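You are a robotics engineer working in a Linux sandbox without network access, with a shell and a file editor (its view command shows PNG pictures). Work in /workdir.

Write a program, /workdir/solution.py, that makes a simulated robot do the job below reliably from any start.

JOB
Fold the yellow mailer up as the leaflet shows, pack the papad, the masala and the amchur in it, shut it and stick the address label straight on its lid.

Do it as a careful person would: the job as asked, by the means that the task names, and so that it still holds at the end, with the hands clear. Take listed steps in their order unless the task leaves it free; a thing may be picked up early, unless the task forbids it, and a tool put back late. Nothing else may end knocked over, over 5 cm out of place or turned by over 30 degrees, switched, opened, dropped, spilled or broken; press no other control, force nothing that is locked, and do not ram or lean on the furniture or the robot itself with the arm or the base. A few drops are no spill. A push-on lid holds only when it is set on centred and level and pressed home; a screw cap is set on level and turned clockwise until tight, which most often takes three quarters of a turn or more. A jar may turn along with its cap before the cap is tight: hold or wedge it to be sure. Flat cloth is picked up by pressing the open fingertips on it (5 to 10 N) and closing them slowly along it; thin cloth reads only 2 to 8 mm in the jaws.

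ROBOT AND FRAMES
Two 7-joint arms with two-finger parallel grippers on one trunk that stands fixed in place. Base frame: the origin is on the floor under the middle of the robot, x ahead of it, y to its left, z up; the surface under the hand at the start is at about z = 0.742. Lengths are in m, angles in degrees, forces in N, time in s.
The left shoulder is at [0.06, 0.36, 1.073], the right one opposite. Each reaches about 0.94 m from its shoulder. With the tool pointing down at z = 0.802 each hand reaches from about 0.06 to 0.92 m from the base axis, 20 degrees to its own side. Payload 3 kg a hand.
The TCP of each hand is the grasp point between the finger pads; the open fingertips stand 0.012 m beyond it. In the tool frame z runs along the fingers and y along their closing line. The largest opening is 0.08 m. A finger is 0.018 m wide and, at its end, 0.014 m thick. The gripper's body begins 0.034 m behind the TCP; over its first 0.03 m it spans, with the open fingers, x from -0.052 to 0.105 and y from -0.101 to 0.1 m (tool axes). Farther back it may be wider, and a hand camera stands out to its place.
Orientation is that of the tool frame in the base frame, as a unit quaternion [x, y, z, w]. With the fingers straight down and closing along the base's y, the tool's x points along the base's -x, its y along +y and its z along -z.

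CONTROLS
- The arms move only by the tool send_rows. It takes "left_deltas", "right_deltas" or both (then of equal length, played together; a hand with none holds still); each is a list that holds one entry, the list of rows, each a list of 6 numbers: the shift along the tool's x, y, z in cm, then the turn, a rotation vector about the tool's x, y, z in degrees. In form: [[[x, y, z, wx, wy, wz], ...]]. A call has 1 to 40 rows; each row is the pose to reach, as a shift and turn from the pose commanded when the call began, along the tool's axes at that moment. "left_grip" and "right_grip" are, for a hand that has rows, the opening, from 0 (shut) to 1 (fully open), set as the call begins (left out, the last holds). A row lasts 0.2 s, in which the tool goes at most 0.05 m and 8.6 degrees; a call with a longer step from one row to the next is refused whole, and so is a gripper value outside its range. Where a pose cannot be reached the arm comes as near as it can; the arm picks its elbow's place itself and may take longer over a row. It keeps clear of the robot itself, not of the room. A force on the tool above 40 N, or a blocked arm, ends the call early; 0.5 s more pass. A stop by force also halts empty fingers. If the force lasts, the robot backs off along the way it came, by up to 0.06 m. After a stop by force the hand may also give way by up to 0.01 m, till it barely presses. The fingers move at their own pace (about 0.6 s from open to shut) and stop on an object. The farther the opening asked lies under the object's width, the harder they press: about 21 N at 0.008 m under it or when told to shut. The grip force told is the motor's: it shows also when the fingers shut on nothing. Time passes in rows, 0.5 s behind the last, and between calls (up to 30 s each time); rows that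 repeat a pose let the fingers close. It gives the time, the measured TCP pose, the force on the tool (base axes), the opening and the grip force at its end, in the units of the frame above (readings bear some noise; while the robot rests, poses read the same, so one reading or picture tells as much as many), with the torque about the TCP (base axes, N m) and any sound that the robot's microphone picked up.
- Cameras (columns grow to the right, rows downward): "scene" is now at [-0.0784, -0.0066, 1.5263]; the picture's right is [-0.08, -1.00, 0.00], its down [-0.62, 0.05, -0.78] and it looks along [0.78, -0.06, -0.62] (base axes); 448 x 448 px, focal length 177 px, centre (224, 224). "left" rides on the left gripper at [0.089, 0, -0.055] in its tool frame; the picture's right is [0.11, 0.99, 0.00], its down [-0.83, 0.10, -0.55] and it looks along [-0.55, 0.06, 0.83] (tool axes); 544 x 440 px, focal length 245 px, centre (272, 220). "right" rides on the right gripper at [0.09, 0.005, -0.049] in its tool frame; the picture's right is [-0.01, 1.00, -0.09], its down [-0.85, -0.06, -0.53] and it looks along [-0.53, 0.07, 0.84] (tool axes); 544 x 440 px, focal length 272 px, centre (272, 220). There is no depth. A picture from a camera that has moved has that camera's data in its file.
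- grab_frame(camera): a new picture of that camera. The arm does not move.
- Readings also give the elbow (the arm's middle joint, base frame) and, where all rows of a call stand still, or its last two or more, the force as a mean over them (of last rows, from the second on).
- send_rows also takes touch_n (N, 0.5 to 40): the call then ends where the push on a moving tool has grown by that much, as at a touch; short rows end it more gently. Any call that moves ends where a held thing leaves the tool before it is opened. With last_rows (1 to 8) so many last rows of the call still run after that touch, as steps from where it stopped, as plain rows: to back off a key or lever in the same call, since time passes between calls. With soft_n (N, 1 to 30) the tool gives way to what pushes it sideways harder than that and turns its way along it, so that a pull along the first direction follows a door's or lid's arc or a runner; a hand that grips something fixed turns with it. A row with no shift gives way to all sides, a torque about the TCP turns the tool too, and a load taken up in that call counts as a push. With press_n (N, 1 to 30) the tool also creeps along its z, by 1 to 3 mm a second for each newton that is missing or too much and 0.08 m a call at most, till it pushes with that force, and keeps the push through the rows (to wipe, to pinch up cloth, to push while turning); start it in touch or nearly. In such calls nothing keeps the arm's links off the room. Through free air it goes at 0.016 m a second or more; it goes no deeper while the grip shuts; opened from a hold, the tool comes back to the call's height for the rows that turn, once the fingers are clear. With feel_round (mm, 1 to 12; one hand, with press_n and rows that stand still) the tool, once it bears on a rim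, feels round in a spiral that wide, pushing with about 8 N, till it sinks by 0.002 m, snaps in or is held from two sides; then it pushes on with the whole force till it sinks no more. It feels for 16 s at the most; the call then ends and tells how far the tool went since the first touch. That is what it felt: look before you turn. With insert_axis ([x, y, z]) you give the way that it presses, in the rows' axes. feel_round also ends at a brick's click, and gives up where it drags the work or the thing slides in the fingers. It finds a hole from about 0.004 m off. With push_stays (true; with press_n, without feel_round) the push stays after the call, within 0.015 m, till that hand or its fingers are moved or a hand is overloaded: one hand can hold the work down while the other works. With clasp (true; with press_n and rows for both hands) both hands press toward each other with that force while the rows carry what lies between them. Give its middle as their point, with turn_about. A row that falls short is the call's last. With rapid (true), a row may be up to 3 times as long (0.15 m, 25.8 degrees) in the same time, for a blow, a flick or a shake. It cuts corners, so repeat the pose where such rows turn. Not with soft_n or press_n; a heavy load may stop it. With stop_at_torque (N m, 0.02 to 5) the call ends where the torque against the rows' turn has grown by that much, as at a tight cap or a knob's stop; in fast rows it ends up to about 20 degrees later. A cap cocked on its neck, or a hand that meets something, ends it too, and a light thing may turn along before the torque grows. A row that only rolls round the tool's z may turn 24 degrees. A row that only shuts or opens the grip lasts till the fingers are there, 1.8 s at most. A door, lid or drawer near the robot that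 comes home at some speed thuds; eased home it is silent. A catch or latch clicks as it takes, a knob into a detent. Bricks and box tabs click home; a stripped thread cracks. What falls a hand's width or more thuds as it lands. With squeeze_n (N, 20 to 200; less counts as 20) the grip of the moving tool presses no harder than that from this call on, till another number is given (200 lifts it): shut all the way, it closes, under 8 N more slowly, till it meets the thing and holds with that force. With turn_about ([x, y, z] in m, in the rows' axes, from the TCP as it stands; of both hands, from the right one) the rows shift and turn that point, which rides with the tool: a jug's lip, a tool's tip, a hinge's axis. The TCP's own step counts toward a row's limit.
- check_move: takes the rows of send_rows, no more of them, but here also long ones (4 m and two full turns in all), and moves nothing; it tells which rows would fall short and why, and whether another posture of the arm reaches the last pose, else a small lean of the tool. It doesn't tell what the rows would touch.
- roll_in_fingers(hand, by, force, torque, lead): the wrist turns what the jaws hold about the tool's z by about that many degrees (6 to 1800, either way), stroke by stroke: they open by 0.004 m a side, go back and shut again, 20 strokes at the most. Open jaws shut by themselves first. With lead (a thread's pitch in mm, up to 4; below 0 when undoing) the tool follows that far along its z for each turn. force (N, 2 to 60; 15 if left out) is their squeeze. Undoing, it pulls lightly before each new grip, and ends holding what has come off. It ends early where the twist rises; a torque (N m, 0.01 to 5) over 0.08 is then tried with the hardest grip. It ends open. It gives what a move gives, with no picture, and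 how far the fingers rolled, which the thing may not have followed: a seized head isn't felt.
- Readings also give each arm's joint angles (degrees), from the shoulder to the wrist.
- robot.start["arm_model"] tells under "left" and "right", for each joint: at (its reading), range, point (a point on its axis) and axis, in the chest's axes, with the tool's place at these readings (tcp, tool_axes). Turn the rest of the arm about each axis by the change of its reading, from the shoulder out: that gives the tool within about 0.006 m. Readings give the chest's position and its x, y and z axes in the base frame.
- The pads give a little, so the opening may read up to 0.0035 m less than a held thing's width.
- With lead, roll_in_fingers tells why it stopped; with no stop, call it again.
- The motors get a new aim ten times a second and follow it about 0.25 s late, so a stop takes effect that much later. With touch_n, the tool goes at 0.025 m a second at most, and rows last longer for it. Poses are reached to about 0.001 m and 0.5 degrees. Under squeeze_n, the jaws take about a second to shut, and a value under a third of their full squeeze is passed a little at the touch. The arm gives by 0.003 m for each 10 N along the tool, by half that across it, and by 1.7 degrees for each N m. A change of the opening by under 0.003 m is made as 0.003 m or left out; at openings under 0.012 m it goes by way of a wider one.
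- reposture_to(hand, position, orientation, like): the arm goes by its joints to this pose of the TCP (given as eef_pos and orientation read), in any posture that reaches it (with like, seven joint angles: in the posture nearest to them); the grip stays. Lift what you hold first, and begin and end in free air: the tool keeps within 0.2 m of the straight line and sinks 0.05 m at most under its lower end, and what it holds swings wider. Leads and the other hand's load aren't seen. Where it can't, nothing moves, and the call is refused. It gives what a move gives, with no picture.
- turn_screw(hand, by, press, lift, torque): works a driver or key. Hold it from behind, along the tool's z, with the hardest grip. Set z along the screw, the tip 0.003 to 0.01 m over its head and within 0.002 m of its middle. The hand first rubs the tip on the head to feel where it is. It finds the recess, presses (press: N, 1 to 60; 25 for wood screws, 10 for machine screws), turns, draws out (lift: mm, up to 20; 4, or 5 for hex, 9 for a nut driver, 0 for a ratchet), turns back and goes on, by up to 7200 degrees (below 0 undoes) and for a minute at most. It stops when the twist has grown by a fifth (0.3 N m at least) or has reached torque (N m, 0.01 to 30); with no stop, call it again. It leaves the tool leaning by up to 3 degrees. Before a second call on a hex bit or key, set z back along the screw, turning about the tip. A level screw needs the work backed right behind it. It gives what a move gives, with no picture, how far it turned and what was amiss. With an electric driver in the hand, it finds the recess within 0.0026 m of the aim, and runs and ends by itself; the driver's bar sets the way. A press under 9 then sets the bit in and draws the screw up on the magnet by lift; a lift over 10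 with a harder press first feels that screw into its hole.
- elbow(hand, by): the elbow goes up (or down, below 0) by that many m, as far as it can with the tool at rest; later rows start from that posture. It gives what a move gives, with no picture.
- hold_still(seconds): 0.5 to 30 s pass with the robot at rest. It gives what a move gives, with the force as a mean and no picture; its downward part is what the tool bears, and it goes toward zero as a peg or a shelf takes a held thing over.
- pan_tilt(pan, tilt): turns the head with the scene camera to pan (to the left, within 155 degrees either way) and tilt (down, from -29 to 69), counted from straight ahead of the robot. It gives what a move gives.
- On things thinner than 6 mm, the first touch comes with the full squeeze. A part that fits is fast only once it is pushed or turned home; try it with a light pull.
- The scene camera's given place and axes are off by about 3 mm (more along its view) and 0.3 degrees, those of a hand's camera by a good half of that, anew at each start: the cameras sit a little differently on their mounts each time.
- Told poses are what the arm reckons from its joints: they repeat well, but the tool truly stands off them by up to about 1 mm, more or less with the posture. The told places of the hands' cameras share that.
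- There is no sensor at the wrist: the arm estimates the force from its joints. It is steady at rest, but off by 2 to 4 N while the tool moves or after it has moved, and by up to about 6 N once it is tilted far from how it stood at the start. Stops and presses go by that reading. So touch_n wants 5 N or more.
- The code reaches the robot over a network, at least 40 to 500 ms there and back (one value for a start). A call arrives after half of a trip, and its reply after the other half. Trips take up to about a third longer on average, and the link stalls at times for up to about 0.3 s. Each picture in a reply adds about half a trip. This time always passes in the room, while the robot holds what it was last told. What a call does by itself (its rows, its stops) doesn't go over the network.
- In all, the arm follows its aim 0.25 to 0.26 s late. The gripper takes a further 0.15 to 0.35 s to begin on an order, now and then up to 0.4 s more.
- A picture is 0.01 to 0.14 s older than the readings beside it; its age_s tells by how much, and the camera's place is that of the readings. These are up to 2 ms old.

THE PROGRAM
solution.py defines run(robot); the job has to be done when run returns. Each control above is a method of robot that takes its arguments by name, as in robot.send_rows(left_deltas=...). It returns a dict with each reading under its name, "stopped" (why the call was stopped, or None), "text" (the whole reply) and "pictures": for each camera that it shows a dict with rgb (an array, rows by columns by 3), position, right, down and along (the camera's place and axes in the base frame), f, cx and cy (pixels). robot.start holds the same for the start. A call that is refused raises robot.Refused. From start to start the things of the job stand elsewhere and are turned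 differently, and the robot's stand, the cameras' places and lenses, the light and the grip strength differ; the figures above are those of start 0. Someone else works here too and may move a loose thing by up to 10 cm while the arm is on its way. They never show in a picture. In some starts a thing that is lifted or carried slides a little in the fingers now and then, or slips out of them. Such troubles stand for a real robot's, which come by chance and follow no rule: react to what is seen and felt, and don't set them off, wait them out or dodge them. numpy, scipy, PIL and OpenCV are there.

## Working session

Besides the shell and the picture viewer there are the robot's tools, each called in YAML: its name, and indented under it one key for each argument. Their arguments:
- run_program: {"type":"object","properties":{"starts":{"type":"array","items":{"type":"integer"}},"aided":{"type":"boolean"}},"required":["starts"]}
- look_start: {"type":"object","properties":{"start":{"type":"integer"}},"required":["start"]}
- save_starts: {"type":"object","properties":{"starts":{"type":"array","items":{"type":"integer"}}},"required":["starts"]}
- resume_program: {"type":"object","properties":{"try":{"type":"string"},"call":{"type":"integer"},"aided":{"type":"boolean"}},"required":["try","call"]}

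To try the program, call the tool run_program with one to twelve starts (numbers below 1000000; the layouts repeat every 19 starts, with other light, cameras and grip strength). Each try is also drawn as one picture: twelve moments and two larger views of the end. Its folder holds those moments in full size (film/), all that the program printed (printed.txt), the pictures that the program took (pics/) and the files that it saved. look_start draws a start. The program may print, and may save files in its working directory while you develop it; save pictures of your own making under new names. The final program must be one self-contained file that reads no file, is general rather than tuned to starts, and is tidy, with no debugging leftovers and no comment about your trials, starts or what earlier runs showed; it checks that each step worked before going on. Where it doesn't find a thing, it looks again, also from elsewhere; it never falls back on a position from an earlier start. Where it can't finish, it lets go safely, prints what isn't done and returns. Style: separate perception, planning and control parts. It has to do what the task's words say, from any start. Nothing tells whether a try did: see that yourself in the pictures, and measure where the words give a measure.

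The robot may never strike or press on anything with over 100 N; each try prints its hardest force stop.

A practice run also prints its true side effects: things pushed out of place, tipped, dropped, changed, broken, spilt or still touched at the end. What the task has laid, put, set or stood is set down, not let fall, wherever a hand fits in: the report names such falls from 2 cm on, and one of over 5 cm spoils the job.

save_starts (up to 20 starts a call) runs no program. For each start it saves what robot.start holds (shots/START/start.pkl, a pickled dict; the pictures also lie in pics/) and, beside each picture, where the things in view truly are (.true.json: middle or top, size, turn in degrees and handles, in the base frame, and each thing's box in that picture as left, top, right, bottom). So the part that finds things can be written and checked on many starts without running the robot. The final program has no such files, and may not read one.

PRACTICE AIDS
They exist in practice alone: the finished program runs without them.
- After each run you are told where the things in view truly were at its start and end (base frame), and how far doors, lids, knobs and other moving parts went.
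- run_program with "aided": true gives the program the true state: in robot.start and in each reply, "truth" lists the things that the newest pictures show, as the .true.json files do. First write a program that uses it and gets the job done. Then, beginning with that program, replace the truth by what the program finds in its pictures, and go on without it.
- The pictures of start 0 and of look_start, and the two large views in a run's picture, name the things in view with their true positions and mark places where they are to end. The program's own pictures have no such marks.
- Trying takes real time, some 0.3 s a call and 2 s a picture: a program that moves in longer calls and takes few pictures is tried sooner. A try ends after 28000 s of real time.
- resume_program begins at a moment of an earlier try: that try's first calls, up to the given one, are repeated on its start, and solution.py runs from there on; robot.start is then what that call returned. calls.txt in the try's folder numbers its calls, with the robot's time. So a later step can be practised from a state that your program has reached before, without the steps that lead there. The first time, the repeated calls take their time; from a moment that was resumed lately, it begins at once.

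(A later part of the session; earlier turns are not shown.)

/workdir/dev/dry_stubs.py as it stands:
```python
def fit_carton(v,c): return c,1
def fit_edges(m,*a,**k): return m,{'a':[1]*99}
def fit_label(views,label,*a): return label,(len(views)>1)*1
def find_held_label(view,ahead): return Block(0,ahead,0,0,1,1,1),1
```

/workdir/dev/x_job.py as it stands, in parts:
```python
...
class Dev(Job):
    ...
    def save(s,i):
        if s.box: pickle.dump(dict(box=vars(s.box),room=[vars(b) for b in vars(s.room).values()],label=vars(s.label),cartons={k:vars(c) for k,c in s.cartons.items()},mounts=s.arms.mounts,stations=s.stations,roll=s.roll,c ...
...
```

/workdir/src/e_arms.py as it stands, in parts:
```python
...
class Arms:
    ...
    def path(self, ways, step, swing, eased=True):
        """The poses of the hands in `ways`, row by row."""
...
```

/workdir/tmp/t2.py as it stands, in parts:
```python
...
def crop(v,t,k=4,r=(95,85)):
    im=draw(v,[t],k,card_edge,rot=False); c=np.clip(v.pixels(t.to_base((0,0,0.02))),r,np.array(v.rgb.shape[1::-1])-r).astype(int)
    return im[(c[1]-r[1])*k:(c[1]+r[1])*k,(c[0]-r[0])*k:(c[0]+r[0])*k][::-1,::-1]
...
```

View /workdir/tmp/a.png

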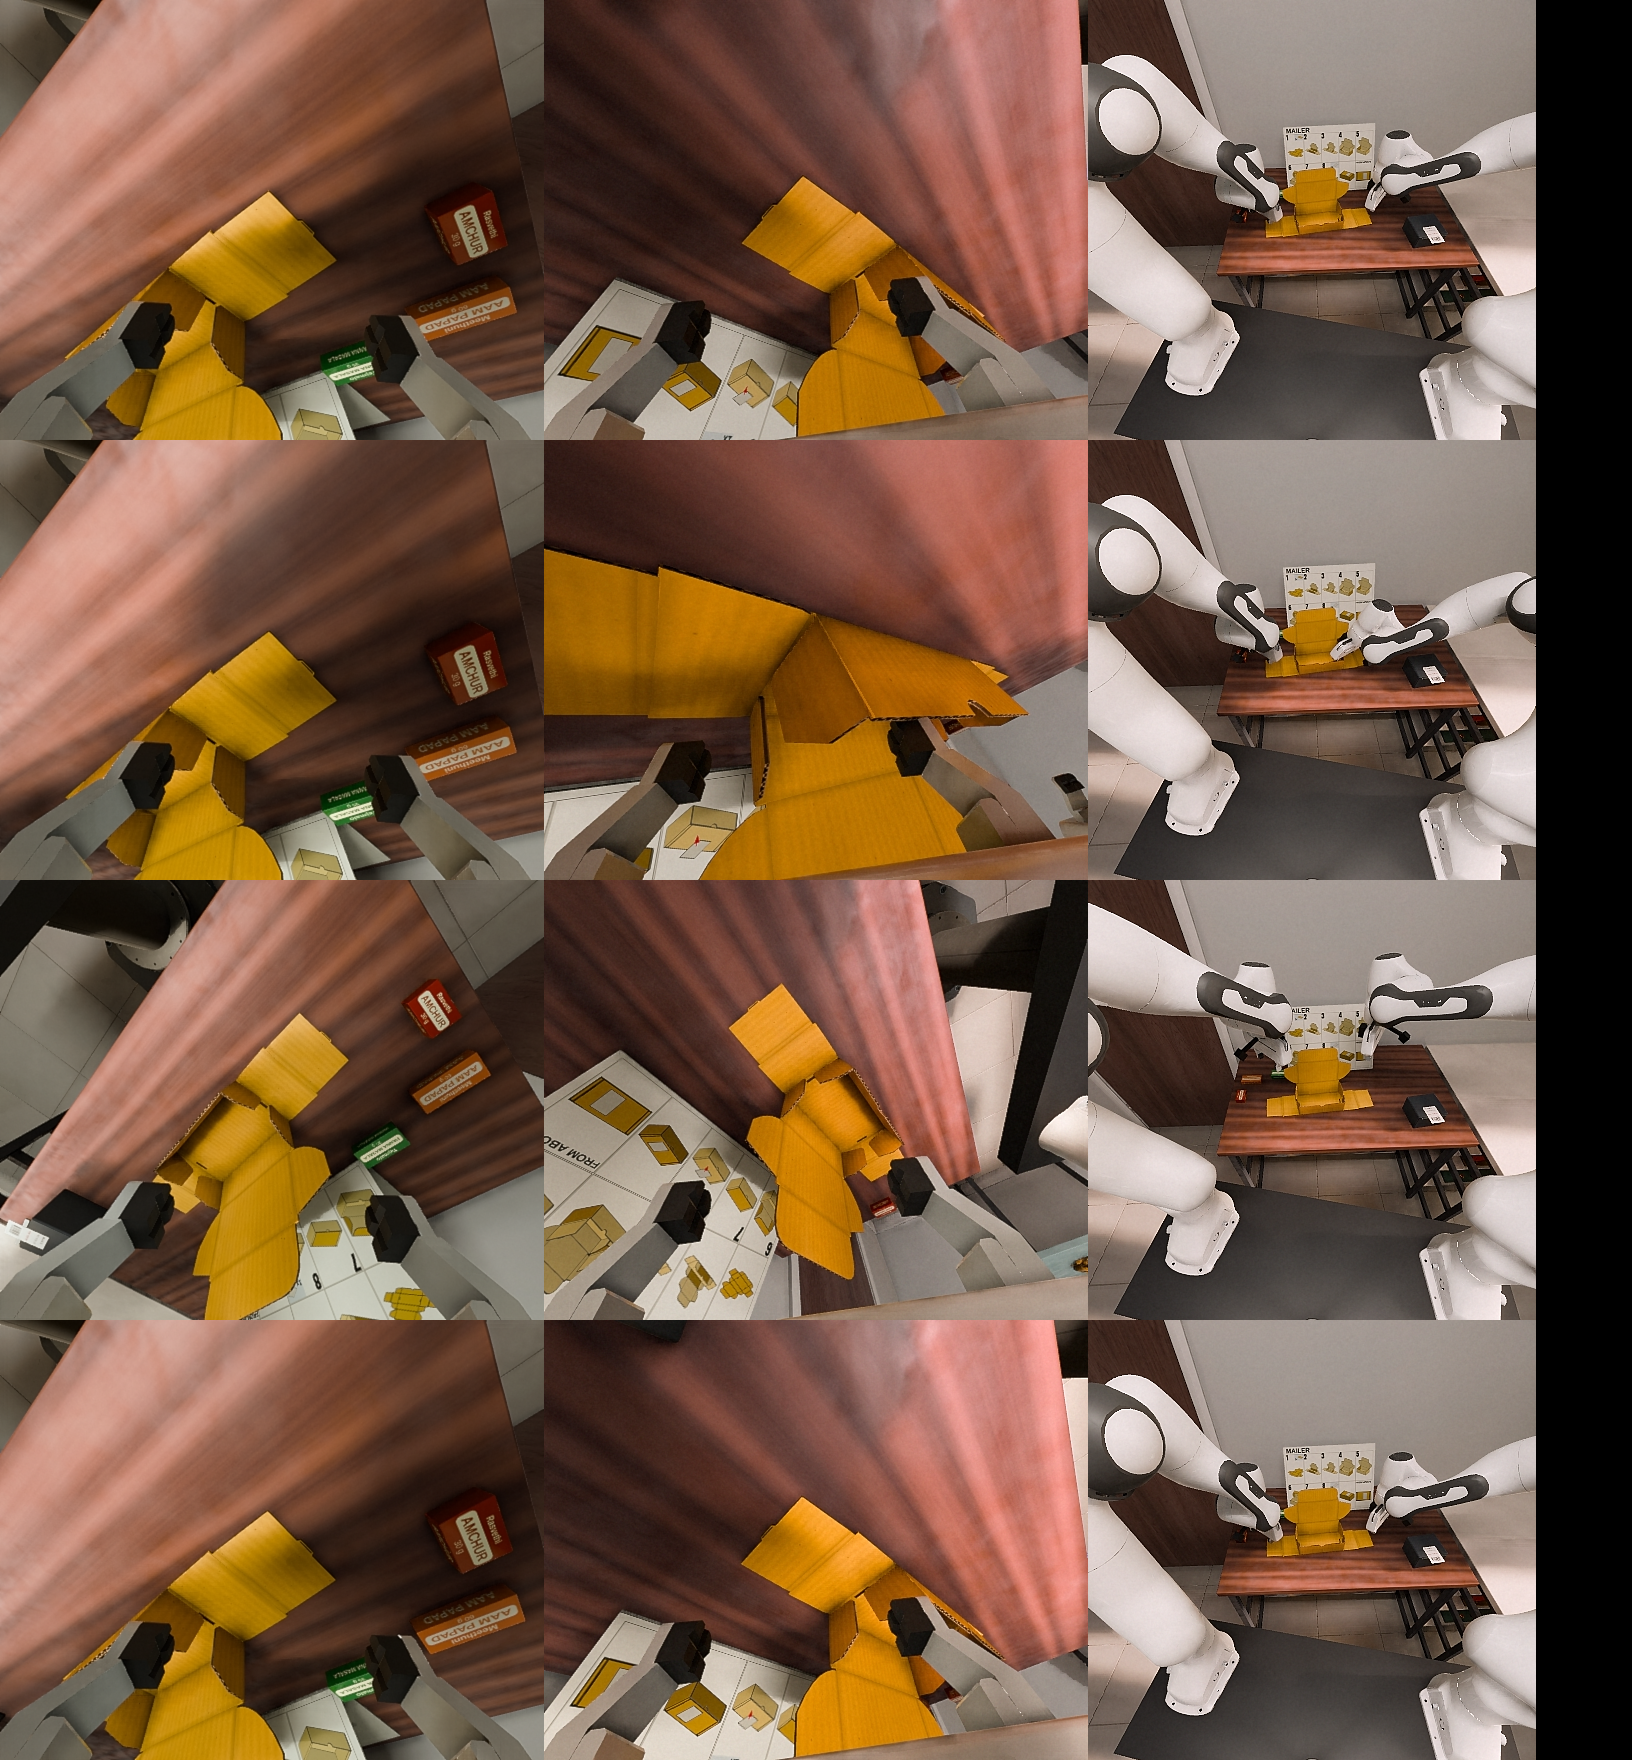

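```bash
cd /workdir && cat > dev/ends.py <<'E'
import sys,glob,os
from PIL import Image,ImageDraw
ds=sorted(glob.glob(f'/workdir/runs/{sys.argv[1]}_start*'),key=lambda d:int(d.split('start')[-1]))
im=Image.new('RGB',(408*4,330*((len(ds)+3)//4)))
for i,d in enumerate(ds):
    f=sorted(glob.glob(d+'/pics/*_right.png'),key=lambda f:int(os.path.basename(f).split('_')[0]))[-1]
    p=Image.open(f).convert('RGB').crop((136,60,440,306)).resize((408,330),Image.LANCZOS)
    ImageDraw.Draw(p).text((4,4),d.split('start')[-1],fill=(0,255,0))
    im.paste(p,(408*(i%4),330*(i//4)))
im.save('/workdir/tmp/a.png')
E
rm -f tmp/a.png; python3 dev/ends.py 090; cat dev/mk.sh; cat dev/lg.sh; cat dev/dry2.py | head -80
```

```text
#!/bin/bash
# mk.sh TRUTH FIRST LAST FROM
cd /workdir; (cat src/[a-f]_*.py dev/spy.py; echo "TRUTH,FIRST,LAST,FROM=${1:-0},${2:-0},${3:-99},'$4'"; cat dev/x_job.py $X) > solution.py; python3 -m py_compile solution.py
#!/bin/bash
# lg.sh RUN START [maxlines]: only the noteworthy log lines
python3 - "$@" <<'P'
import sys,re
L=open(f'/workdir/runs/{sys.argv[1]}_start{sys.argv[2]}/log.txt').read().split('\n'); head=None; o=[]; last=None
for l in L:
    if l.startswith('=='): head=l; 
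    big=False; m=re.search(r'\] \w+ (?:moved )?(-?[\d.]+),(-?[\d.]+),(-?[\d.]+)',l)
    if m: big=max(abs(float(x)) for x in m.groups())>float(sys.argv[4] if len(sys.argv)>4 else 6)
    if ('!!' in l or 'STOP' in l and 'survey' not in l or '##' in l or 'FAILED' in l or big or 'END' in l or 'tilt' in l or 'Error' in l or 'File' in l):
        l=re.sub(r"hand out of reach, row \d+ \(row \d+:","REACH",l).replace("'","").replace('the force on the tool','F')[:125]; k=re.sub(r'[-\d.]+','',l)[:45]
        if k==last: continue
        last=k
        if head and head!=l: o.append(head)
        head=None; o.append(l)
print('---',sys.argv[2]); print('\n'.join(o[:int(sys.argv[3]) if len(sys.argv)>3 else 25]))
P
"""dry run of the new code: dry2.py starts..."""
exec(open('/workdir/dev/lib.py').read())
for f in sorted(glob.glob('/workdir/src/[ef]_*.py')): exec(compile(open(f).read(),f,'exec'))
import kin
def slab_gap(slabs,P):
    out={}
    for k,(o,half) in slabs.items():
        n=unit(half); e=np.roll(o,-1,0)-o; w=unit(np.cross(e,n)); side=((P[:,None]-o)*w).sum(-1).max(1)
        out[k]=np.hypot(np.maximum(side,0),np.maximum(np.abs((P-o[0])@n)-0.0015,0)).min()
    return out
class Fake:
    class Refused(Exception): pass
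    def __init__(s,n):
        s.start=start(n); s.j={h:np.array(s.start[h+'_joint angles']) for h in HANDS}
        s.p={h:(np.array(s.start[h+'_eef_pos']),Rotation.from_quat(s.start[h+'_orientation']).as_matrix()) for h in HANDS}
        s.w={h:0.08 for h in HANDS}; s.n=s.t=0; s.bad={}
    def reply(s):
        r={'stopped':None,'time':s.t,'heard':'click','chest position':s.start['chest position']}
        for h in HANDS: r.update({h+'_eef_pos':s.p[h][0],h+'_orientation':Rotation.from_matrix(s.p[h][1]).as_quat(),h+'_force':[0,0,25],h+'_gripper_width':s.w[h],h+'_joint angles':s.j[h]})
        return r
    def hold_still(s,seconds): s.t+=seconds; return s.reply()
    def pan_tilt(s,**k): return s.reply()
    def grab_frame(s,camera): return s.start
    def reposture_to(s,hand,position,orientation,like):
        s.p[hand]=np.array(position),Rotation.from_quat(orientation).as_matrix(); s.j[hand]=np.array(like); return s.reply()
    def note(s,k,v):
        f=sys._getframe(2); w=[]
        while f.f_code.co_name!='attempt' and f.f_back: w.append(f); f=f.f_back
        f=w[-1]; d=s.bad.setdefault(f'{f.f_code.co_name}+{f.f_lineno-f.f_code.co_firstlineno}',{}); d[k]=min(d.get(k,999),round(v))
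    def send_rows(s,**a):
        s.n+=1; hs=[h for h in HANDS if h+'_deltas' in a]; p0=dict(s.p); N=len(a[hs[0]+'_deltas'][0]); s.t+=N*0.2+0.8; job=s.job
        for h in hs: s.w[h]=0.04 if a.get('squeeze_n')==20 else a.get(h+'_grip',s.w[h]/0.08)*0.08
        slabs={k:v for k,v in job.box.slabs().items() if v[0][:,2].max()>job.box.z+0.02}
        for i in range(N):
            for h in hs:
                row=np.array(a[h+'_deltas'][0][i]); p,R=p0[h]; s.p[h]=(p+R@row[:3]/100,R@Rotation.from_rotvec(np.radians(row[3:])).as_matrix())
                j,e=kin.ik(h,s.j[h],*s.p[h],it=30)
                if e>0.002: s.note(h[0]+' REACH',-e*1000)
                else: s.j[h]=j
                rg=np.array(kin.AM[h]['range']); m=np.minimum(s.j[h]-rg[:,0],rg[:,1]-s.j[h])
                if m.min()<3: s.note(f'{h[0]} j{m.argmin()+1}',m.min())
            if i%2==0 or i==N-1:
                parts={h:kin.parts(h,s.j[h],s.w[h]) for h in HANDS}
                if np.linalg.norm(s.p['left'][0]-s.p['right'][0])<0.4:
                    d=kin.pairs(parts['left'],parts['right']); k=min(d,key=d.get)
                    if d[k]<0.012: s.note('-'.join(k),d[k]*1000)
                for h in hs:
                    B=hand_balls(pose_of(*s.p[h],0),s.w[h]); g=room_gap(job.room,B)
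                    if g<0.005: s.note(h[0]+' room',g*1000)
                    for name,(P,r) in (parts[h].items() if os.environ.get('CARD') else ()):
                        if name=='fing' and (a[h+'_deltas'][0][i]==a[h+'_deltas'][0][i-1] or np.linalg.norm(np.subtract(a[h+'_deltas'][0][i],a[h+'_deltas'][0][max(i-1,0)])[:3])<2.0) or name[:2] in('l5','l6'): continue
                        for k,g in slab_gap(slabs,P).items():
                            if g-r<(0.008 if name=='fing' else 0.002): s.note(f'{h[0]} {name}/{k}',(g-r)*1000)
        f=sys._getframe(1); w=[]
        while f.f_code.co_name!='attempt' and f.f_back: w.append(f); f=f.f_back
        if os.environ.get('J') and os.environ['J'] in w[-1].f_code.co_name: print(*[f'{f.f_code.co_name}+{f.f_lineno-f.f_code.co_firstlineno}' for f in w[-2:]],*[h[0]+str(s.j[h].round().astype(int).tolist()) for h in hs])
        return s.reply()
class Dry(Job):
    def attempt(s,title,step,worked=None):
        step()
        if worked: worked()
    def packed(s,name): s.watch()
    def survey(s):
        n=s.n; s.box=Mailer(**pickle.load(open('/workdir/tmp/cal.pkl','rb'))[n][0]); tb,lf,fd,s.label=[Block(**b) for b in pickle.load(open('/workdir/tmp/room.pkl','rb'))[n]]; s.room=Room(tb,lf,fd)
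        s.cartons={k:tblock(truth(n)[k]) for k in CARTONS}; c=s.box.origin
        s.arms.move({h:np.array([min(c[0],0.6),c[1]-SIGN[h]*0.35,c[2]+0.26,0,15,0]) for h in HANDS})
    def track(s,**e): s.box=s.box.but(**e); s.views=[s.arms.look('left')]; return s.box
    def find_carton(s,name,hand): p=carton_watch_pose(s.cartons[name].origin,hand,0,0.14); q=raised_clear(p,s.room,s.tall); s.go(hand,q,JAWS); (q[2]>p[2]) and print('raised',name,round(q[2]-p[2],2)); c=plan_clearing(s.cartons[name],hand,s.room,s.others(name),s.tall); c and print('clear',name,stands(s.box),c[1]); return s.cartons[name]
    def feel_edge(s,hand,f): s.go(hand,f(0)); return 0
exec(open('/workdir/dev/dry_stubs.py').read())
_pl=plan_layout
def plan_layout(box,room,cartons):
    f=f'/workdir/tmp/plan{n}'+os.environ.get('ST','')+'.pkl'
    if not os.path.exists(f): c,s,m=_pl(box,room,cartons); pickle.dump((c,s,[(a,b,vars(p)) for a,b,p in m]),open(f,'wb'))
    c,s,m=pickle.load(open(f,'rb')); return c,s,[(a,b,Block(**p)) for a,b,p in m]
exec(os.environ.get('SET',''))
if os.environ.get('ST'): plan_stations=lambda *a:(np.array([eval(os.environ['ST'])],float),np.array([0.]))
for n in map(int,sys.argv[1:]):
    r=Fake(n); job=r.job=Dry(r); job.n=n
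    try:
```

View /workdir/tmp/a.png

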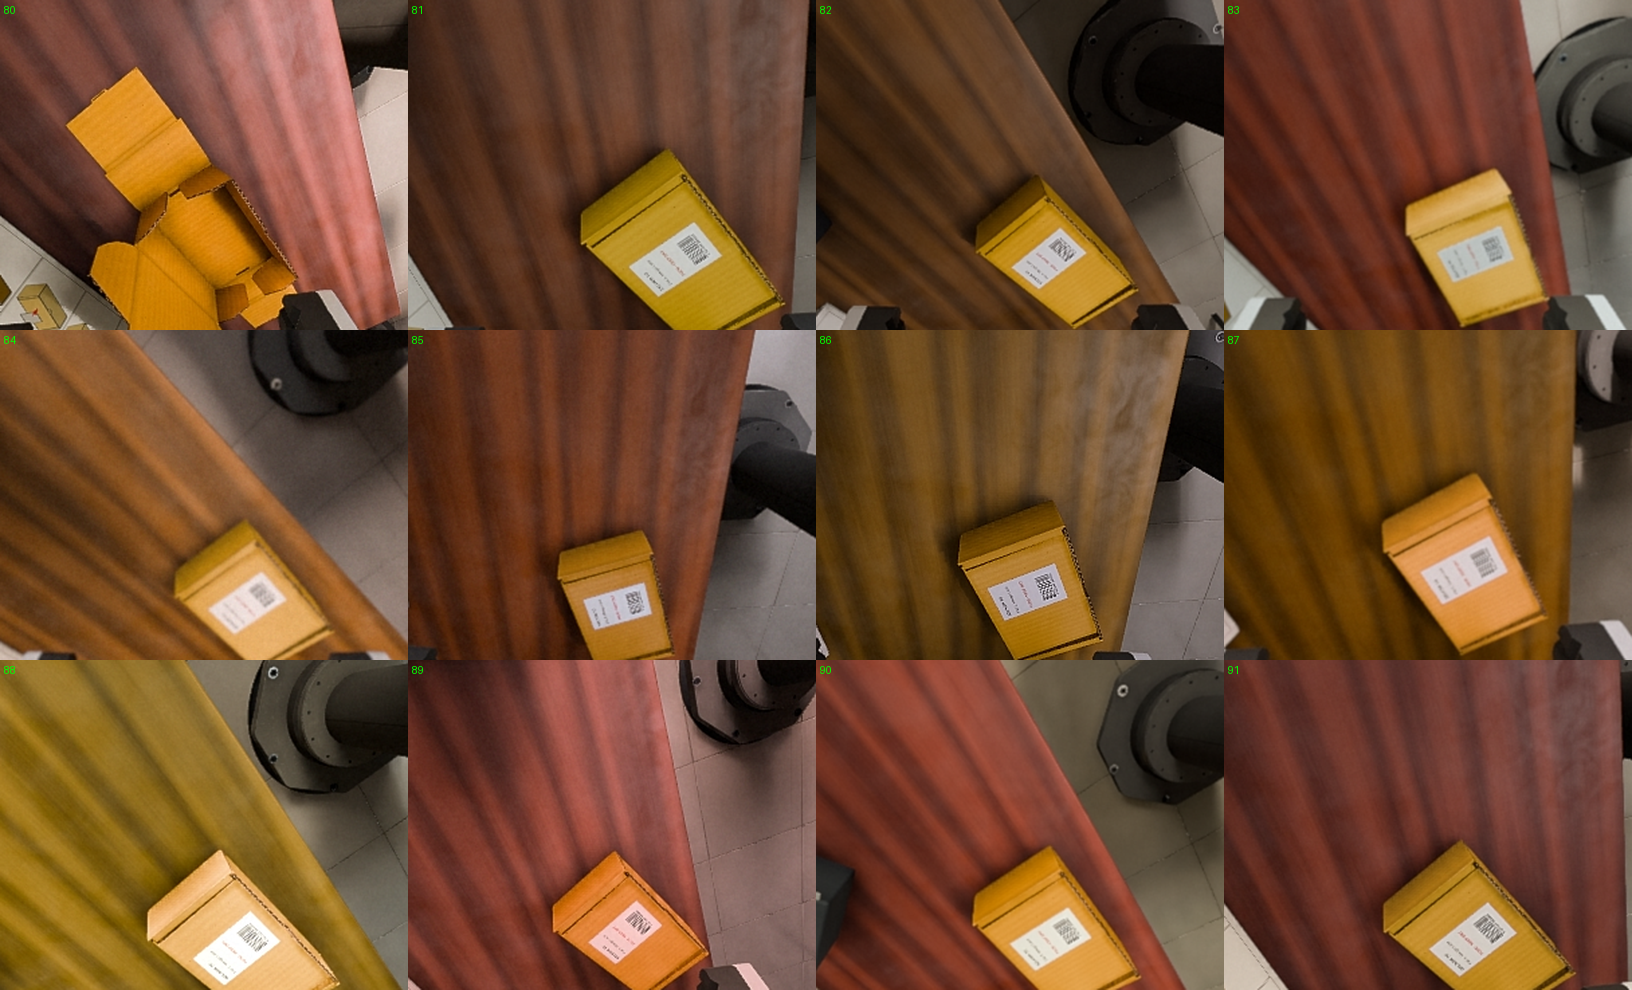

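```bash
cd /workdir && cp solution.py tmp/solution_090.py && rm -rf src_bak_090 && cp -r src src_bak_090 && dev/mk.sh 0 0 11 && cat dev/x_job.py | head -120; cat src/d_1folds.py
```

```text
ANGLE={'front wall':'front','back wall':'back','lid':'lid','tuck flap':'flap'}
for h_ in HANDS: ANGLE.update({f'{h_} {a}':f'{h_}_{b}' for a,b in (('outer wall','outer'),('wall top','rim'),('inner wall','inner'),('front ear','front_ear'),('back ear','back_ear'),('lid wing','wing'))})
def short(k): return ''.join(w[0] for w in k.split('_')) if '_' in k else k[:2]
_fm=follow_mailer
def follow_mailer(*a):
    global Q
    b,Q=_fm(*a); return b,Q
_fh=find_held_label
def find_held_label(*a):
    b,q=_fh(*a); log(f'  held label {b.x*1000:.1f} {b.y*1000:.1f} {b.yaw:.1f} q{q:.2f}'); return b,q
class Dev(Job):
    def labelled(s):
        r=super().labelled(); l,q=fit_label(s.views[:2],label_place(s.box)); log('  label',(s.box.to_local(l.origin)*1000).round(1),f'{wrap(l.yaw-s.box.yaw):.1f} q{q:.2f}',r); return r
    def track(s,**e):
        prior=s.box; n=s.robot.n
        try: super().track(**e)
        finally:
            with open('tracks.pkl','ab') as f: pickle.dump((n,s.robot.n,vars(prior),e,vars(s.box),{k:v.copy() for k,v in s.arms.mounts.items()}),f)
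        T=s.robot.T; b=s.box
        if 'yellow mailer' in T:
            m=T['yellow mailer']; t=b.but(x=m['centre'][0],y=m['centre'][1],yaw=m['yaw'],**{ANGLE[k]:T[k]['now'] for k in ANGLE if k in T and T[k]['n']>n})
            d=(b.to_local(t.origin)*1000)[:2]
            log(f'[{s.robot.n}]',sys._getframe(1).f_code.co_name,f'{d[0]:.1f},{d[1]:.1f},{wrap(t.yaw-b.yaw):.1f} q{Q:.2f}',*(['tilt',m['tilt']] if m['tilt'] else []),*[f'{short(k)}={t.get(k):.0f}/{b.get(k):.0f}' for k in t.angles if k in e or abs(t.get(k)-b.get(k))>4])
            if TRUTH: s.box=t
        else:
            d=(prior.to_local(b.origin)*1000)[:2]
            log(f'[{s.robot.n}]',sys._getframe(1).f_code.co_name,f'moved {d[0]:.1f},{d[1]:.1f},{wrap(b.yaw-prior.yaw):.1f} q{Q:.2f}',*[f'{short(k)}={b.get(k):.0f}' for k in b.angles if k in e or abs(prior.get(k)-b.get(k))>4])
        return s.box
    def feel_edge(s,*a):
        r=super().feel_edge(*a); log(f'  edge {r*1000:.1f}'); return r
    def feel_table(s,*a):
        r=super().feel_table(*a); log(f'  table {r*1000:.1f}'); return r
    def save(s,i):
        if s.box: pickle.dump(dict(box=vars(s.box),room=[vars(b) for b in vars(s.room).values()],label=vars(s.label),cartons={k:vars(c) for k,c in s.cartons.items()},mounts=s.arms.mounts,stations=s.stations,roll=s.roll,carrier=s.arms.carrier),open(f'state{i}.pkl','wb'))
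    def restore(s,f):
        d=pickle.load(open(f,'rb')); s.box=Mailer(**d['box']); s.room=Room(*[Block(**b) for b in d['room']]); s.label=Block(**d['label']); s.cartons={k:Block(**c) for k,c in d['cartons'].items()}; s.stations=d['stations'] if 'stations' in d else np.array([d['station']]*2) if d['station'] is not None else None; s.roll=d.get('roll'); s.arms.carrier=d.get('carrier')
        for k in d['mounts']: s.arms.mounts[k][:]=d['mounts'][k]
def last_box(run,call):
    f=open(f'/workdir/runs/{run}/tracks.pkl','rb'); b=None
    try:
        while 1:
            t=pickle.load(f)
            if t[1]<=call: b=t[4]
    except EOFError: return Mailer(**b)
def run(robot):
    import traceback
    robot=Spy(robot); job=Dev(robot)
    if FIRST: job.restore(f'/workdir/runs/{FROM}/state{FIRST}.pkl')
    try:
        if 'custom' in globals(): return custom(job)
        for i,a in list(enumerate(job.steps()))[FIRST:LAST]:
            job.save(i); log(f'== {i} @{robot.n} t={job.arms.reply["time"]:.0f}',getattr(a[1],'func',a[1]).__name__); job.attempt(*a)
        job.save(i+1); log(f'== {i+1} @{robot.n} t={job.arms.reply["time"]:.0f} END')
    except (Failed,GaveUp) as e: log('FAILED',e)
    except Exception: log(traceback.format_exc())


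# ======================================================================================
# Planning
# ======================================================================================

BACK_OF_FINGER = JAWS / 2 + FINGER      # from the tool's axis to the back of a wide open finger
SIDE_V = -0.022                         # where along a side wall the fingers work, clear of the lid


def at(block, point, twist=0, lean=(0, 0), offset=(0, 0, 0)):
    """The hand pose for a point of a block's frame. With no twist, the hand's camera is on the block's near side."""
    return tip_pose(block.to_base(point), block.yaw + 90 + twist, rz(block.yaw)[:2, :2] @ lean, offset)


def nudged(block, pose, u=0., v=0., z=0.):
    return shifted(pose, rz(block.yaw) @ (u, v, z))


def between(corners, weights):
    """Evenly spread values from corner to corner, one for each weighted unit of change."""
    values = []
    for start, end in zip(corners, corners[1:]):
        count = math.ceil(np.abs(np.subtract(end, start))[:len(weights)] @ weights)
        values += list(np.linspace(start, end, max(count, 1) + 1)[1:])
    return values


def measuring_poses(box, hand):
    """Views of the blank from three sides and heights, which also tell how the hand's camera sits."""
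    middle = box.to_base((0, 0.05, 0))
    toward = bearing(hand, middle)
    x, y = middle[:2] - 0.04 * np.array(cs(toward))
    return [np.array([x, y, box.z + z, yaw, *(10 * np.array(cs(yaw)))])
            for yaw, z in zip(toward + SIGN[hand] * np.array([-50, 15, 90]), (0.25, 0.13, 0.2))]


def aside_pose(box, hand):
    return np.array([0.42, -0.5 * SIGN[hand], box.z + 0.26, 0, 0, 0])


def watch_pose(box, hand):
    s = SIGN[hand]
    return at(box, (s * 0.18, -0.03, 0.27), s * 55, (-s * 2, 4))


def standby_pose(box, hand):
    return at(box, (SIGN[hand] * 0.23, -0.04, 0.12), SIGN[hand] * 45)


def floor_hold(box, hand, u):
    """Holds the floor down while the other hand raises the front or the back wall."""
    return at(box, (u, 0.015, 0.0045), 0, (0, 15)) if hand == 'left' else at(box, (u, -0.012, CARD), 0, (0, 3))


def crease_hold(box, hand):
    """One finger on the floor, near the back wall, and one on the side panel."""
    return at(box, (SIGN[hand] * (box.length / 2 + 0.026), box.width / 2 - 0.047, CARD))


def panel_hold(box, hand, twist=70, lean=0):
    s = SIGN[hand]
    return at(box, (s * (box.length / 2 + box.height + 0.03), 0, CARD + lean / 1e4), s * twist, (s * lean, 0))


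def wall_hold(box, hand, u, back=10, aside=16, twist=30):
    """One finger on the top edge of the front wall, the hand leaning out of the way."""
    s, v = SIGN[hand], -box.width / 2 - min(box.height * cs(box.get('front'))[0] + 0.002, 0.007)
    return at(box, (s * u, v, box.height), s * twist, (s * aside, -back), (0, s * JAWS / 2, 0))


def pry_pose(box, hinge, out, twist, opening, angle, radius, z=0.):
    """The back of a finger against a panel's free edge, `radius` from its hinge."""
    (c, s), out = cs(angle), np.array(out, float)
    point = (*(hinge + out * (radius * c + CARD / 2 * s)), CARD / 2 * (1 - c) + radius * s + z)
    return at(box, point, twist, -out, (0, -opening / 2 - FINGER, 0))


def front_pry(box):
    return (lambda *where: pry_pose(box, (0.035, -box.width / 2), (0, -1), 90, JAWS, *where)), box.height - 0.0015


def front_pose(box, angle):
    """The back of a finger under the front wall, which stands at this angle."""
    (c, s), radius = cs(angle), box.height - 0.0015
    radius, overlap = (radius, np.clip(radius * s - 0.001, 0, 0.012)) if angle <= 90 else (radius - 0.012, 0)
    out = radius * c + CARD / 2 * s - 0.0025 * max(c, 0)
    return at(box, (0.06, -box.width / 2 - out, CARD / 2 * (1 - c) + radius * s), 90,
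              (np.clip((angle - 10) / 4, 0, 15), 1), (0, -BACK_OF_FINGER, -overlap))


def back_lever(box):
    """The back wall is raised by the far edge of the left wing: that place's u, and its distance from the hinge."""
    return -box.length / 2 - 0.009, box.height + box.width - 0.0175


def back_pry(box):
    u, radius = back_lever(box)
    return (lambda *where: pry_pose(box, (u, box.width / 2), (0, 1), -71, 0, *where)), radius


def back_pose(box, angle):
    (c, s), (u, radius) = cs(angle), back_lever(box)
    radius, overlap = (radius, np.interp(angle, (50, 80), (0.005, 0.014))) if angle <= 90 else (radius - 0.014, 0)
    point = (u, box.width / 2 + radius * c + CARD / 2 * s - 0.0035 * max(c, 0) ** 2,
             max(0.001, CARD / 2 * (1 - c) + radius * s - overlap))
    lean = -np.clip(angle - 8, 0, 25), np.clip((angle - 10) * 0.6, 0, 15) - 1
    return at(box, point, -71 - min(19, angle / 4), lean, (0, -FINGER, 0))


def ear_pose(box, hand, wall, angle):
    """The back of a finger against an ear of the front or back wall."""
    s, t, overlap = SIGN[hand], 1 if wall == 'back' else -1, 0.012
    out, up = cs(np.interp(angle, (-12, 15), (np.clip(box.get(wall) - 2, 74, 87), 87)))
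    upward, inward, sideways = np.array([0, t * out, up]), np.array([0, -t * up, out]), np.array([s, 0., 0.])
    c, sine = cs(angle)
    along, normal = sideways * c + inward * sine, inward * c - sideways * sine
    point = (np.array([s * (box.length / 2 - 0.0033), t * box.width / 2, CARD / 2]) - normal * CARD / 2
             + upward * (0.69 * box.height - 0.0135 - t * 0.0025) + along * (0.45 * box.width - overlap * (angle >= 90)))
    twist = s * t * np.interp(angle, (15, 55), (35, 0))
    lean = np.interp(angle, (15, 55), (30, 22)) * np.array(cs(twist - 90)) * (t > 0)
    return at(box, point, twist, lean, (-t * (0.009 - overlap * (angle < 90)), s * BACK_OF_FINGER, -0.002))


def side_opening(box):
    """The jaws while a side wall is rolled: the outer finger has to come down outside the wall."""
    return max(0.044, box.height - 0.013)


def side_pose(box, hand, hinge, outer=0, curl=0, overlap=0., bite=0., lean=-1):
    """The inner finger at the free edge of a side panel whose outer wall stands at `outer`, its inner wall at
    `curl` to that. The finger first pushes with its back, then with its end, and at last pulls with its pad."""
    s, slope, radius, pad = SIGN[hand], outer + curl, box.height - 0.002, side_opening(box) / 2
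    c, sine = cs(slope)
    if slope <= 90 - lean:
        offset = (0, s * (pad + FINGER), -overlap)
    elif slope <= 180 - lean:
        radius, offset = radius - overlap, (0, s * (pad + FINGER), 0)
    else:
        radius, offset = radius - overlap - FINGER, (0, s * pad, 0)
    u, z = (np.array([hinge - bite, CARD / 2]) + box.height * np.array(cs(outer)) + RIM * np.array(cs(outer + curl / 2))
            + CARD / 2 * np.array([sine, -c]) + radius * np.array([c, sine]))
    return at(box, (s * u, SIDE_V, z), 0, (s * lean, 0), offset)


def side_strokes(box, hand, hinge):
    """Raises the inner panel, then the outer wall under it, and rolls the inner panel over into the box."""
    strokes = [
        [(0, 0, 0, .003, -1), (0, 2, 0, .003, -1), (0, 6, 0, .003, -1), (0, 25, .001, .003, -1),
         (0, 40, .002, .0025, -1), (0, 56, .004, .0015, 14), (0, 78, .013, 0, 16)],
        [(45, 76, .013, 0, 14)], [(90, 76, .013, 0, 8)], [(90, 90, .011, 0, 0)], [(90, 115, .007, 0, 0)],
        [(90, 140, -.002, 0, 0)]]
    strokes = [before[-1:] + stroke for before, stroke in zip([[]] + strokes, strokes)]
    return [[side_pose(box, hand, hinge, *values) for values in between(stroke, (1 / 6, 1 / 9))] for stroke in strokes]


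def corner_pose(box, hand, outer, gap=0.):
    """The outer finger against the top of a side wall that stands half open, the inner finger above its inner panel."""
    (c, sine), s = cs(outer), SIGN[hand]
    return at(box, (s * (box.length / 2 + box.height * c + CARD / 2 + gap), SIDE_V, box.height * sine), 0,
              (s * min(30, 104 - outer), 0), (0, -s * side_opening(box) / 2, -0.007))


def righting_way(box, hand):
    """Pushes a side wall upright again that has been rolled over but has sprung back."""
    rest = box.get(hand + '_outer')
    first = corner_pose(box, hand, rest, 0.008)
    return [raised(first, 0.07), first] + [corner_pose(box, hand, outer) for outer in np.linspace(rest + 5, 87, 6)]


def lock_pose(box, hand, u, z, lean=0):
    """Astride a double wall, with the palm `z` above it; the lean swings the fingertips outward."""
    return at(box, (u, SIDE_V, box.height + z), 0, (-SIGN[hand] * lean, 0), (0, 0, -0.047))


def wing_pose(box, hand, angle, gap=0.):
    (c, sine), s, radius = cs(angle), SIGN[hand], box.height - 0.017
    point = (s * (box.length / 2 - 0.011 + radius * c + (CARD / 2 + gap) * sine),
             box.width / 2 - 0.002 - radius * sine + (CARD / 2 + gap) * c, box.height + 0.052)
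    return at(box, point, 0, (s * 35, -np.interp(angle, (30, 90), (0, 8))),
              (0.008 * np.clip((90 - angle) / 10, -1, 1), s * BACK_OF_FINGER, 0))


def flap_point(box, lid, flap, radius):
    """The v and z of a point on the outside of the tuck flap."""
    (c, s), reach = cs(lid), box.width - 0.0033
    knee = np.array([box.width / 2 - reach * s, box.height + CARD / 2 + reach * c])
    c, s = cs(lid + flap)
    return knee + radius * np.array([-s, c]) + CARD / 2 * np.array([c, s])


def flap_pose(box, lid, flap, above=0.):
    """Shut fingers on the flap's edge, then on its back."""
    length = 0.9 * box.height
    radius, across = (length, 0.002) if lid + flap <= 90 else (length - 0.016, -FINGER)
    v, z = flap_point(box, lid, flap, radius)
    return at(box, (0.025, v, z + above), 90, (0, -np.interp(lid + flap, (95, 160), (0, 15))), (0, across, 0))


def flap_ways(box, lid, flap):
    """From where lid and flap rest: drags the flap's edge forward and down till it is overbent; then lets it go."""
    corners = (15, 4, -0.004), (12, 25, -0.004), (5, 50, -0.004), (12, 78, -0.002), (28, 133, 0)
    ways = ([(lid, flap, -0.003)] + [corner for corner in corners if corner[1] > flap],
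            [corners[-1], (20, 80, 0), (18, 60, 0.015)])
    return [[flap_pose(box, *values) for values in between(way, (0.2, 0.1))] for way in ways]


def knee_pose(box, lid, flap, opening):
    """The jaws astride the crease between lid and flap, the near pad on the flap."""
    v, z = flap_point(box, lid, flap, 0.032)
    return at(box, (0, v, z), 90, (0, -np.interp(lid, (25, 65), (0, 25))), (0, opening / 2, 0))


def knee_ways(box, wide, narrow):
    """From where lid and flap rest: bends the flap under with wide jaws, then lowers the lid with narrow ones."""
    rest = max(box.get('lid') - 2, 9), min(box.get('flap'), 76)
    bent = np.interp(rest[0], (9, 53), (19, 55))
    return ([knee_pose(box, *angles, wide) for angles in np.linspace(rest, (bent, 117), 8)],
            [knee_pose(box, lid, 120, narrow) for lid in np.linspace(bent + 4, 66, 12)])


def tuck_way(box, opening):
    """Slides the flap down behind the front wall while the far finger brings the lid down."""
    return [at(box, (0, v - box.width / 2, box.height + z), 90, (0, -lean), (0, opening / 2, 0))
            for lean, v, z in ((22, 0.006, 0.004), (12, -0.001, 0.003), (4, -0.002, 0.003), (0, -0.002, 0.001))]


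def stands(box):
    """The work has two stages: on the flat blank, and once its front and back walls stand."""
    return box.get('back') > 60


def working_poses(box):
    """The poses of this stage that take the hands farthest from the mailer, or lowest: (hand, pose, opening)."""
    if not stands(box):
        return [('left', floor_hold(box, 'left', 0), JAWS), ('right', panel_hold(box, 'right', 90, 10), JAWS),
                ('left', nudged(box, back_pose(box, 2), v=0.02), 0),
                *(('right', front_pose(box, angle), JAWS) for angle in (5, 145)),
                *(('left', back_pose(box, angle), 0) for angle in (20, 35, 150))]
    poses = [('right', panel_hold(box, 'right'), JAWS), ('right', flap_pose(box, 2, 0), 0)]
    for hand, s in SIGN.items():
        poses += [(hand, pose, JAWS) for pose in (
            wall_hold(box, hand, 0.07, 18), nudged(box, wing_pose(box, hand, 0, 0.012), u=s * 0.035),
            ear_pose(box, hand, 'back', 20), ear_pose(box, hand, 'back', 140),
            *(nudged(box, ear_pose(box, hand, wall, angle), u=s * out)
              for wall in ('front', 'back') for angle, out in ((-12, 0.045), (66, 0.07))))]
        poses += [(hand, side_pose(box, hand, box.length / 2, *values), side_opening(box))
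                  for values in ((0, 0, 0, -0.007), (0, 56, 0.004, 0, 14))]
    return poses
```

run_program:
  starts: [80,82]
  aided: true

```text
start 80: the program ran to its end; ended at 660 s after 304 calls; force stops 0; side effects: none; picture: runs/091_start80/film.png
truly, at the start (base frame, m): yellow mailer middle [0.449, -0.037, 0.738], turned -79.0 degrees; papad middle [0.577, 0.329, 0.745], turned -80.0 degrees; yellow mailer inside top [0.454, -0.036, 0.739], turned -79.0 degrees; masala middle [0.659, 0.22, 0.747], turned -43.0 degrees; amchur middle [0.477, 0.308, 0.747], turned 34.0 degrees; address label middle [0.526, -0.348, 0.812], turned -70.0 degrees; label feeder middle [0.569, -0.333, 0.774], turned -70.0 degrees; yellow mailer right back ear middle [0.555, -0.135, 0.738], turned to 0.0 degrees (shut 90.0, open 0.0); yellow mailer right inner wall middle [0.487, -0.232, 0.738], turned to -0.0 degrees (shut 90.0, open 0.0); yellow mailer right wall top middle [0.481, -0.198, 0.738], turned to -0.0 degrees (shut 90.0, open 0.0); yellow mailer right lid wing middle [0.639, -0.111, 0.738], turned to 0.0 degrees (shut 90.0, open 0.0); yellow mailer right outer wall middle [0.474, -0.163, 0.738], turned to -0.0 degrees (shut 90.0, open 0.0); yellow mailer left lid wing middle [0.597, 0.103, 0.738], turned to 0.0 degrees (shut 90.0, open 0.0); yellow mailer left inner wall middle [0.412, 0.158, 0.738], turned to -0.0 degrees (shut 90.0, open 0.0); yellow mailer left back ear middle [0.51, 0.094, 0.738], turned to 0.0 degrees (shut 90.0, open 0.0); yellow mailer back wall middle [0.534, -0.02, 0.738], turned to -0.0 degrees (shut 90.0, open 0.0)
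truly, at the end (base frame, m): yellow mailer middle [0.57, 0.104, 0.738], turned -70.0 degrees; papad middle [0.649, 0.435, 0.745], turned -78.0 degrees; yellow mailer inside top [0.574, 0.105, 0.739], turned -70.0 degrees; masala middle [0.707, 0.311, 0.747], turned -78.0 degrees; amchur middle [0.539, 0.444, 0.747], turned 12.0 degrees; address label middle [0.526, -0.348, 0.812], turned -70.0 degrees; yellow mailer right lid wing middle [0.659, 0.019, 0.855], turned to 0.0 degrees (shut 90.0, open 0.0); yellow mailer left lid wing middle [0.586, 0.225, 0.855], turned to -0.7 degrees (shut 90.0, open 0.0); yellow mailer tuck flap middle [0.621, 0.122, 0.936], turned to 0.0 degrees (shut 90.0, open 0.0); yellow mailer left wall top middle [0.539, 0.192, 0.802], turned to 82.8 degrees (shut 90.0, open 0.0); yellow mailer lid middle [0.623, 0.122, 0.855], turned to 3.1 degrees (shut 90.0, open 0.0); yellow mailer right front ear middle [0.573, 0.002, 0.769], turned to 82.0 degrees (shut 90.0, open 0.0); yellow mailer left outer wall middle [0.538, 0.195, 0.77], turned to 89.6 degrees (shut 90.0, open 0.0); yellow mailer left front ear middle [0.509, 0.181, 0.769], turned to 89.5 degrees (shut 90.0, open 0.0); yellow mailer left inner wall middle [0.54, 0.188, 0.771], turned to 96.5 degrees (shut 90.0, open 0.0); yellow mailer right back ear middle [0.633, 0.023, 0.769], turned to 80.8 degrees (shut 90.0, open 0.0)
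truly, parts that move: yellow mailer right back ear turns from 90 (shut) to 0 (open) degrees: 0 at the start, -6.8 to 137.5 on the way, 80.8 at the end; yellow mailer right inner wall turns from 90 (shut) to 0 (open) degrees: -0 at the start, -0 to 0.7 on the way, 0.1 at the end; yellow mailer right wall top turns from 90 (shut) to 0 (open) degrees: -0 at the start, -0.2 to 0.4 on the way, -0.2 at the end; yellow mailer right lid wing turns from 90 (shut) to 0 (open) degrees: 0 at the start, 0 to 0 on the way, 0 at the end; yellow mailer right outer wall turns from 90 (shut) to 0 (open) degrees: -0 at the start, -1.5 to 0.4 on the way, 0.4 at the end; yellow mailer left lid wing turns from 90 (shut) to 0 (open) degrees: 0 at the start, -0.8 to 13.9 on the way, -0.7 at the end; yellow mailer left inner wall turns from 90 (shut) to 0 (open) degrees: -0 at the start, -0 to 129.1 on the way, 96.5 at the end; yellow mailer left back ear turns from 90 (shut) to 0 (open) degrees: 0 at the start, -6.8 to 135.9 on the way, 89.5 at the end

start 82: the program ran to its end; ended at 628 s after 279 calls; force stops 2, the hardest at 40 N; side effects: none; picture: runs/091_start82/film.png
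truly, at the start (base frame, m): yellow mailer middle [0.46, 0.011, 0.733], turned -69.0 degrees; papad middle [0.34, 0.372, 0.741], turned -91.0 degrees; yellow mailer inside top [0.464, 0.012, 0.734], turned -69.0 degrees; masala middle [0.564, 0.322, 0.742], turned 120.0 degrees; amchur middle [0.515, 0.475, 0.742], turned -163.0 degrees; address label middle [0.7, -0.266, 0.807], turned -93.0 degrees; yellow mailer right wall top middle [0.517, -0.136, 0.733], turned to -0.0 degrees (shut 90.0, open 0.0); yellow mailer right outer wall middle [0.505, -0.105, 0.733], turned to -0.0 degrees (shut 90.0, open 0.0); yellow mailer right inner wall middle [0.529, -0.166, 0.733], turned to -0.0 degrees (shut 90.0, open 0.0); yellow mailer right back ear middle [0.575, -0.066, 0.733], turned to 0.0 degrees (shut 90.0, open 0.0); yellow mailer right front ear middle [0.428, -0.124, 0.733], turned to -0.0 degrees (shut 90.0, open 0.0); yellow mailer right lid wing middle [0.647, -0.029, 0.733], turned to 0.0 degrees (shut 90.0, open 0.0); yellow mailer back wall middle [0.536, 0.04, 0.733], turned to -0.0 degrees (shut 90.0, open 0.0); yellow mailer front wall middle [0.385, -0.018, 0.733], turned to 0.0 degrees (shut 90.0, open 0.0); yellow mailer lid middle [0.609, 0.069, 0.733], turned to -0.0 degrees (shut 90.0, open 0.0); label feeder middle [0.746, -0.268, 0.769], turned -93.0 degrees
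truly, at the end (base frame, m): yellow mailer middle [0.463, -0.052, 0.733], turned -75.0 degrees; papad middle [0.427, 0.339, 0.741], turned -124.0 degrees; yellow mailer inside top [0.466, -0.051, 0.734], turned -75.0 degrees; masala middle [0.564, 0.322, 0.742], turned 120.0 degrees; amchur middle [0.515, 0.475, 0.742], turned -163.0 degrees; address label middle [0.7, -0.266, 0.807], turned -93.0 degrees; yellow mailer left lid wing middle [0.486, 0.063, 0.842], turned to 4.5 degrees (shut 90.0, open 0.0); yellow mailer right lid wing middle [0.543, -0.139, 0.842], turned to 0.0 degrees (shut 90.0, open 0.0); yellow mailer tuck flap middle [0.518, -0.037, 0.917], turned to 0.0 degrees (shut 90.0, open 0.0); yellow mailer left wall top middle [0.439, 0.037, 0.793], turned to 87.6 degrees (shut 90.0, open 0.0); yellow mailer lid middle [0.515, -0.038, 0.842], turned to -0.1 degrees (shut 90.0, open 0.0); yellow mailer left outer wall middle [0.438, 0.04, 0.763], turned to 89.5 degrees (shut 90.0, open 0.0); yellow mailer right front ear middle [0.458, -0.151, 0.762], turned to 82.4 degrees (shut 90.0, open 0.0); yellow mailer left inner wall middle [0.44, 0.033, 0.764], turned to 91.7 degrees (shut 90.0, open 0.0); yellow mailer right back ear middle [0.516, -0.136, 0.762], turned to 80.7 degrees (shut 90.0, open 0.0); yellow mailer right inner wall middle [0.512, -0.235, 0.733], turned to 0.2 degrees (shut 90.0, open 0.0)
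truly, parts that move: yellow mailer right wall top turns from 90 (shut) to 0 (open) degrees: -0 at the start, -0.2 to 0.5 on the way, -0.2 at the end; yellow mailer right outer wall turns from 90 (shut) to 0 (open) degrees: -0 at the start, -1.5 to 0.3 on the way, 0.3 at the end; yellow mailer right inner wall turns from 90 (shut) to 0 (open) degrees: -0 at the start, -0 to 0.7 on the way, 0.2 at the end; yellow mailer right back ear turns from 90 (shut) to 0 (open) degrees: 0 at the start, -7.1 to 137.1 on the way, 80.7 at the end; yellow mailer right front ear turns from 90 (shut) to 0 (open) degrees: -0 at the start, -12.8 to 139.4 on the way, 82.4 at the end; yellow mailer right lid wing turns from 90 (shut) to 0 (open) degrees: 0 at the start, 0 to 0 on the way, 0 at the end; yellow mailer back wall turns from 90 (shut) to 0 (open) degrees: -0 at the start, -0 to 88 on the way, 88 at the end; yellow mailer front wall turns from 90 (shut) to 0 (open) degrees: 0 at the start, 0 to 140.9 on the way, 87.9 at the end
```

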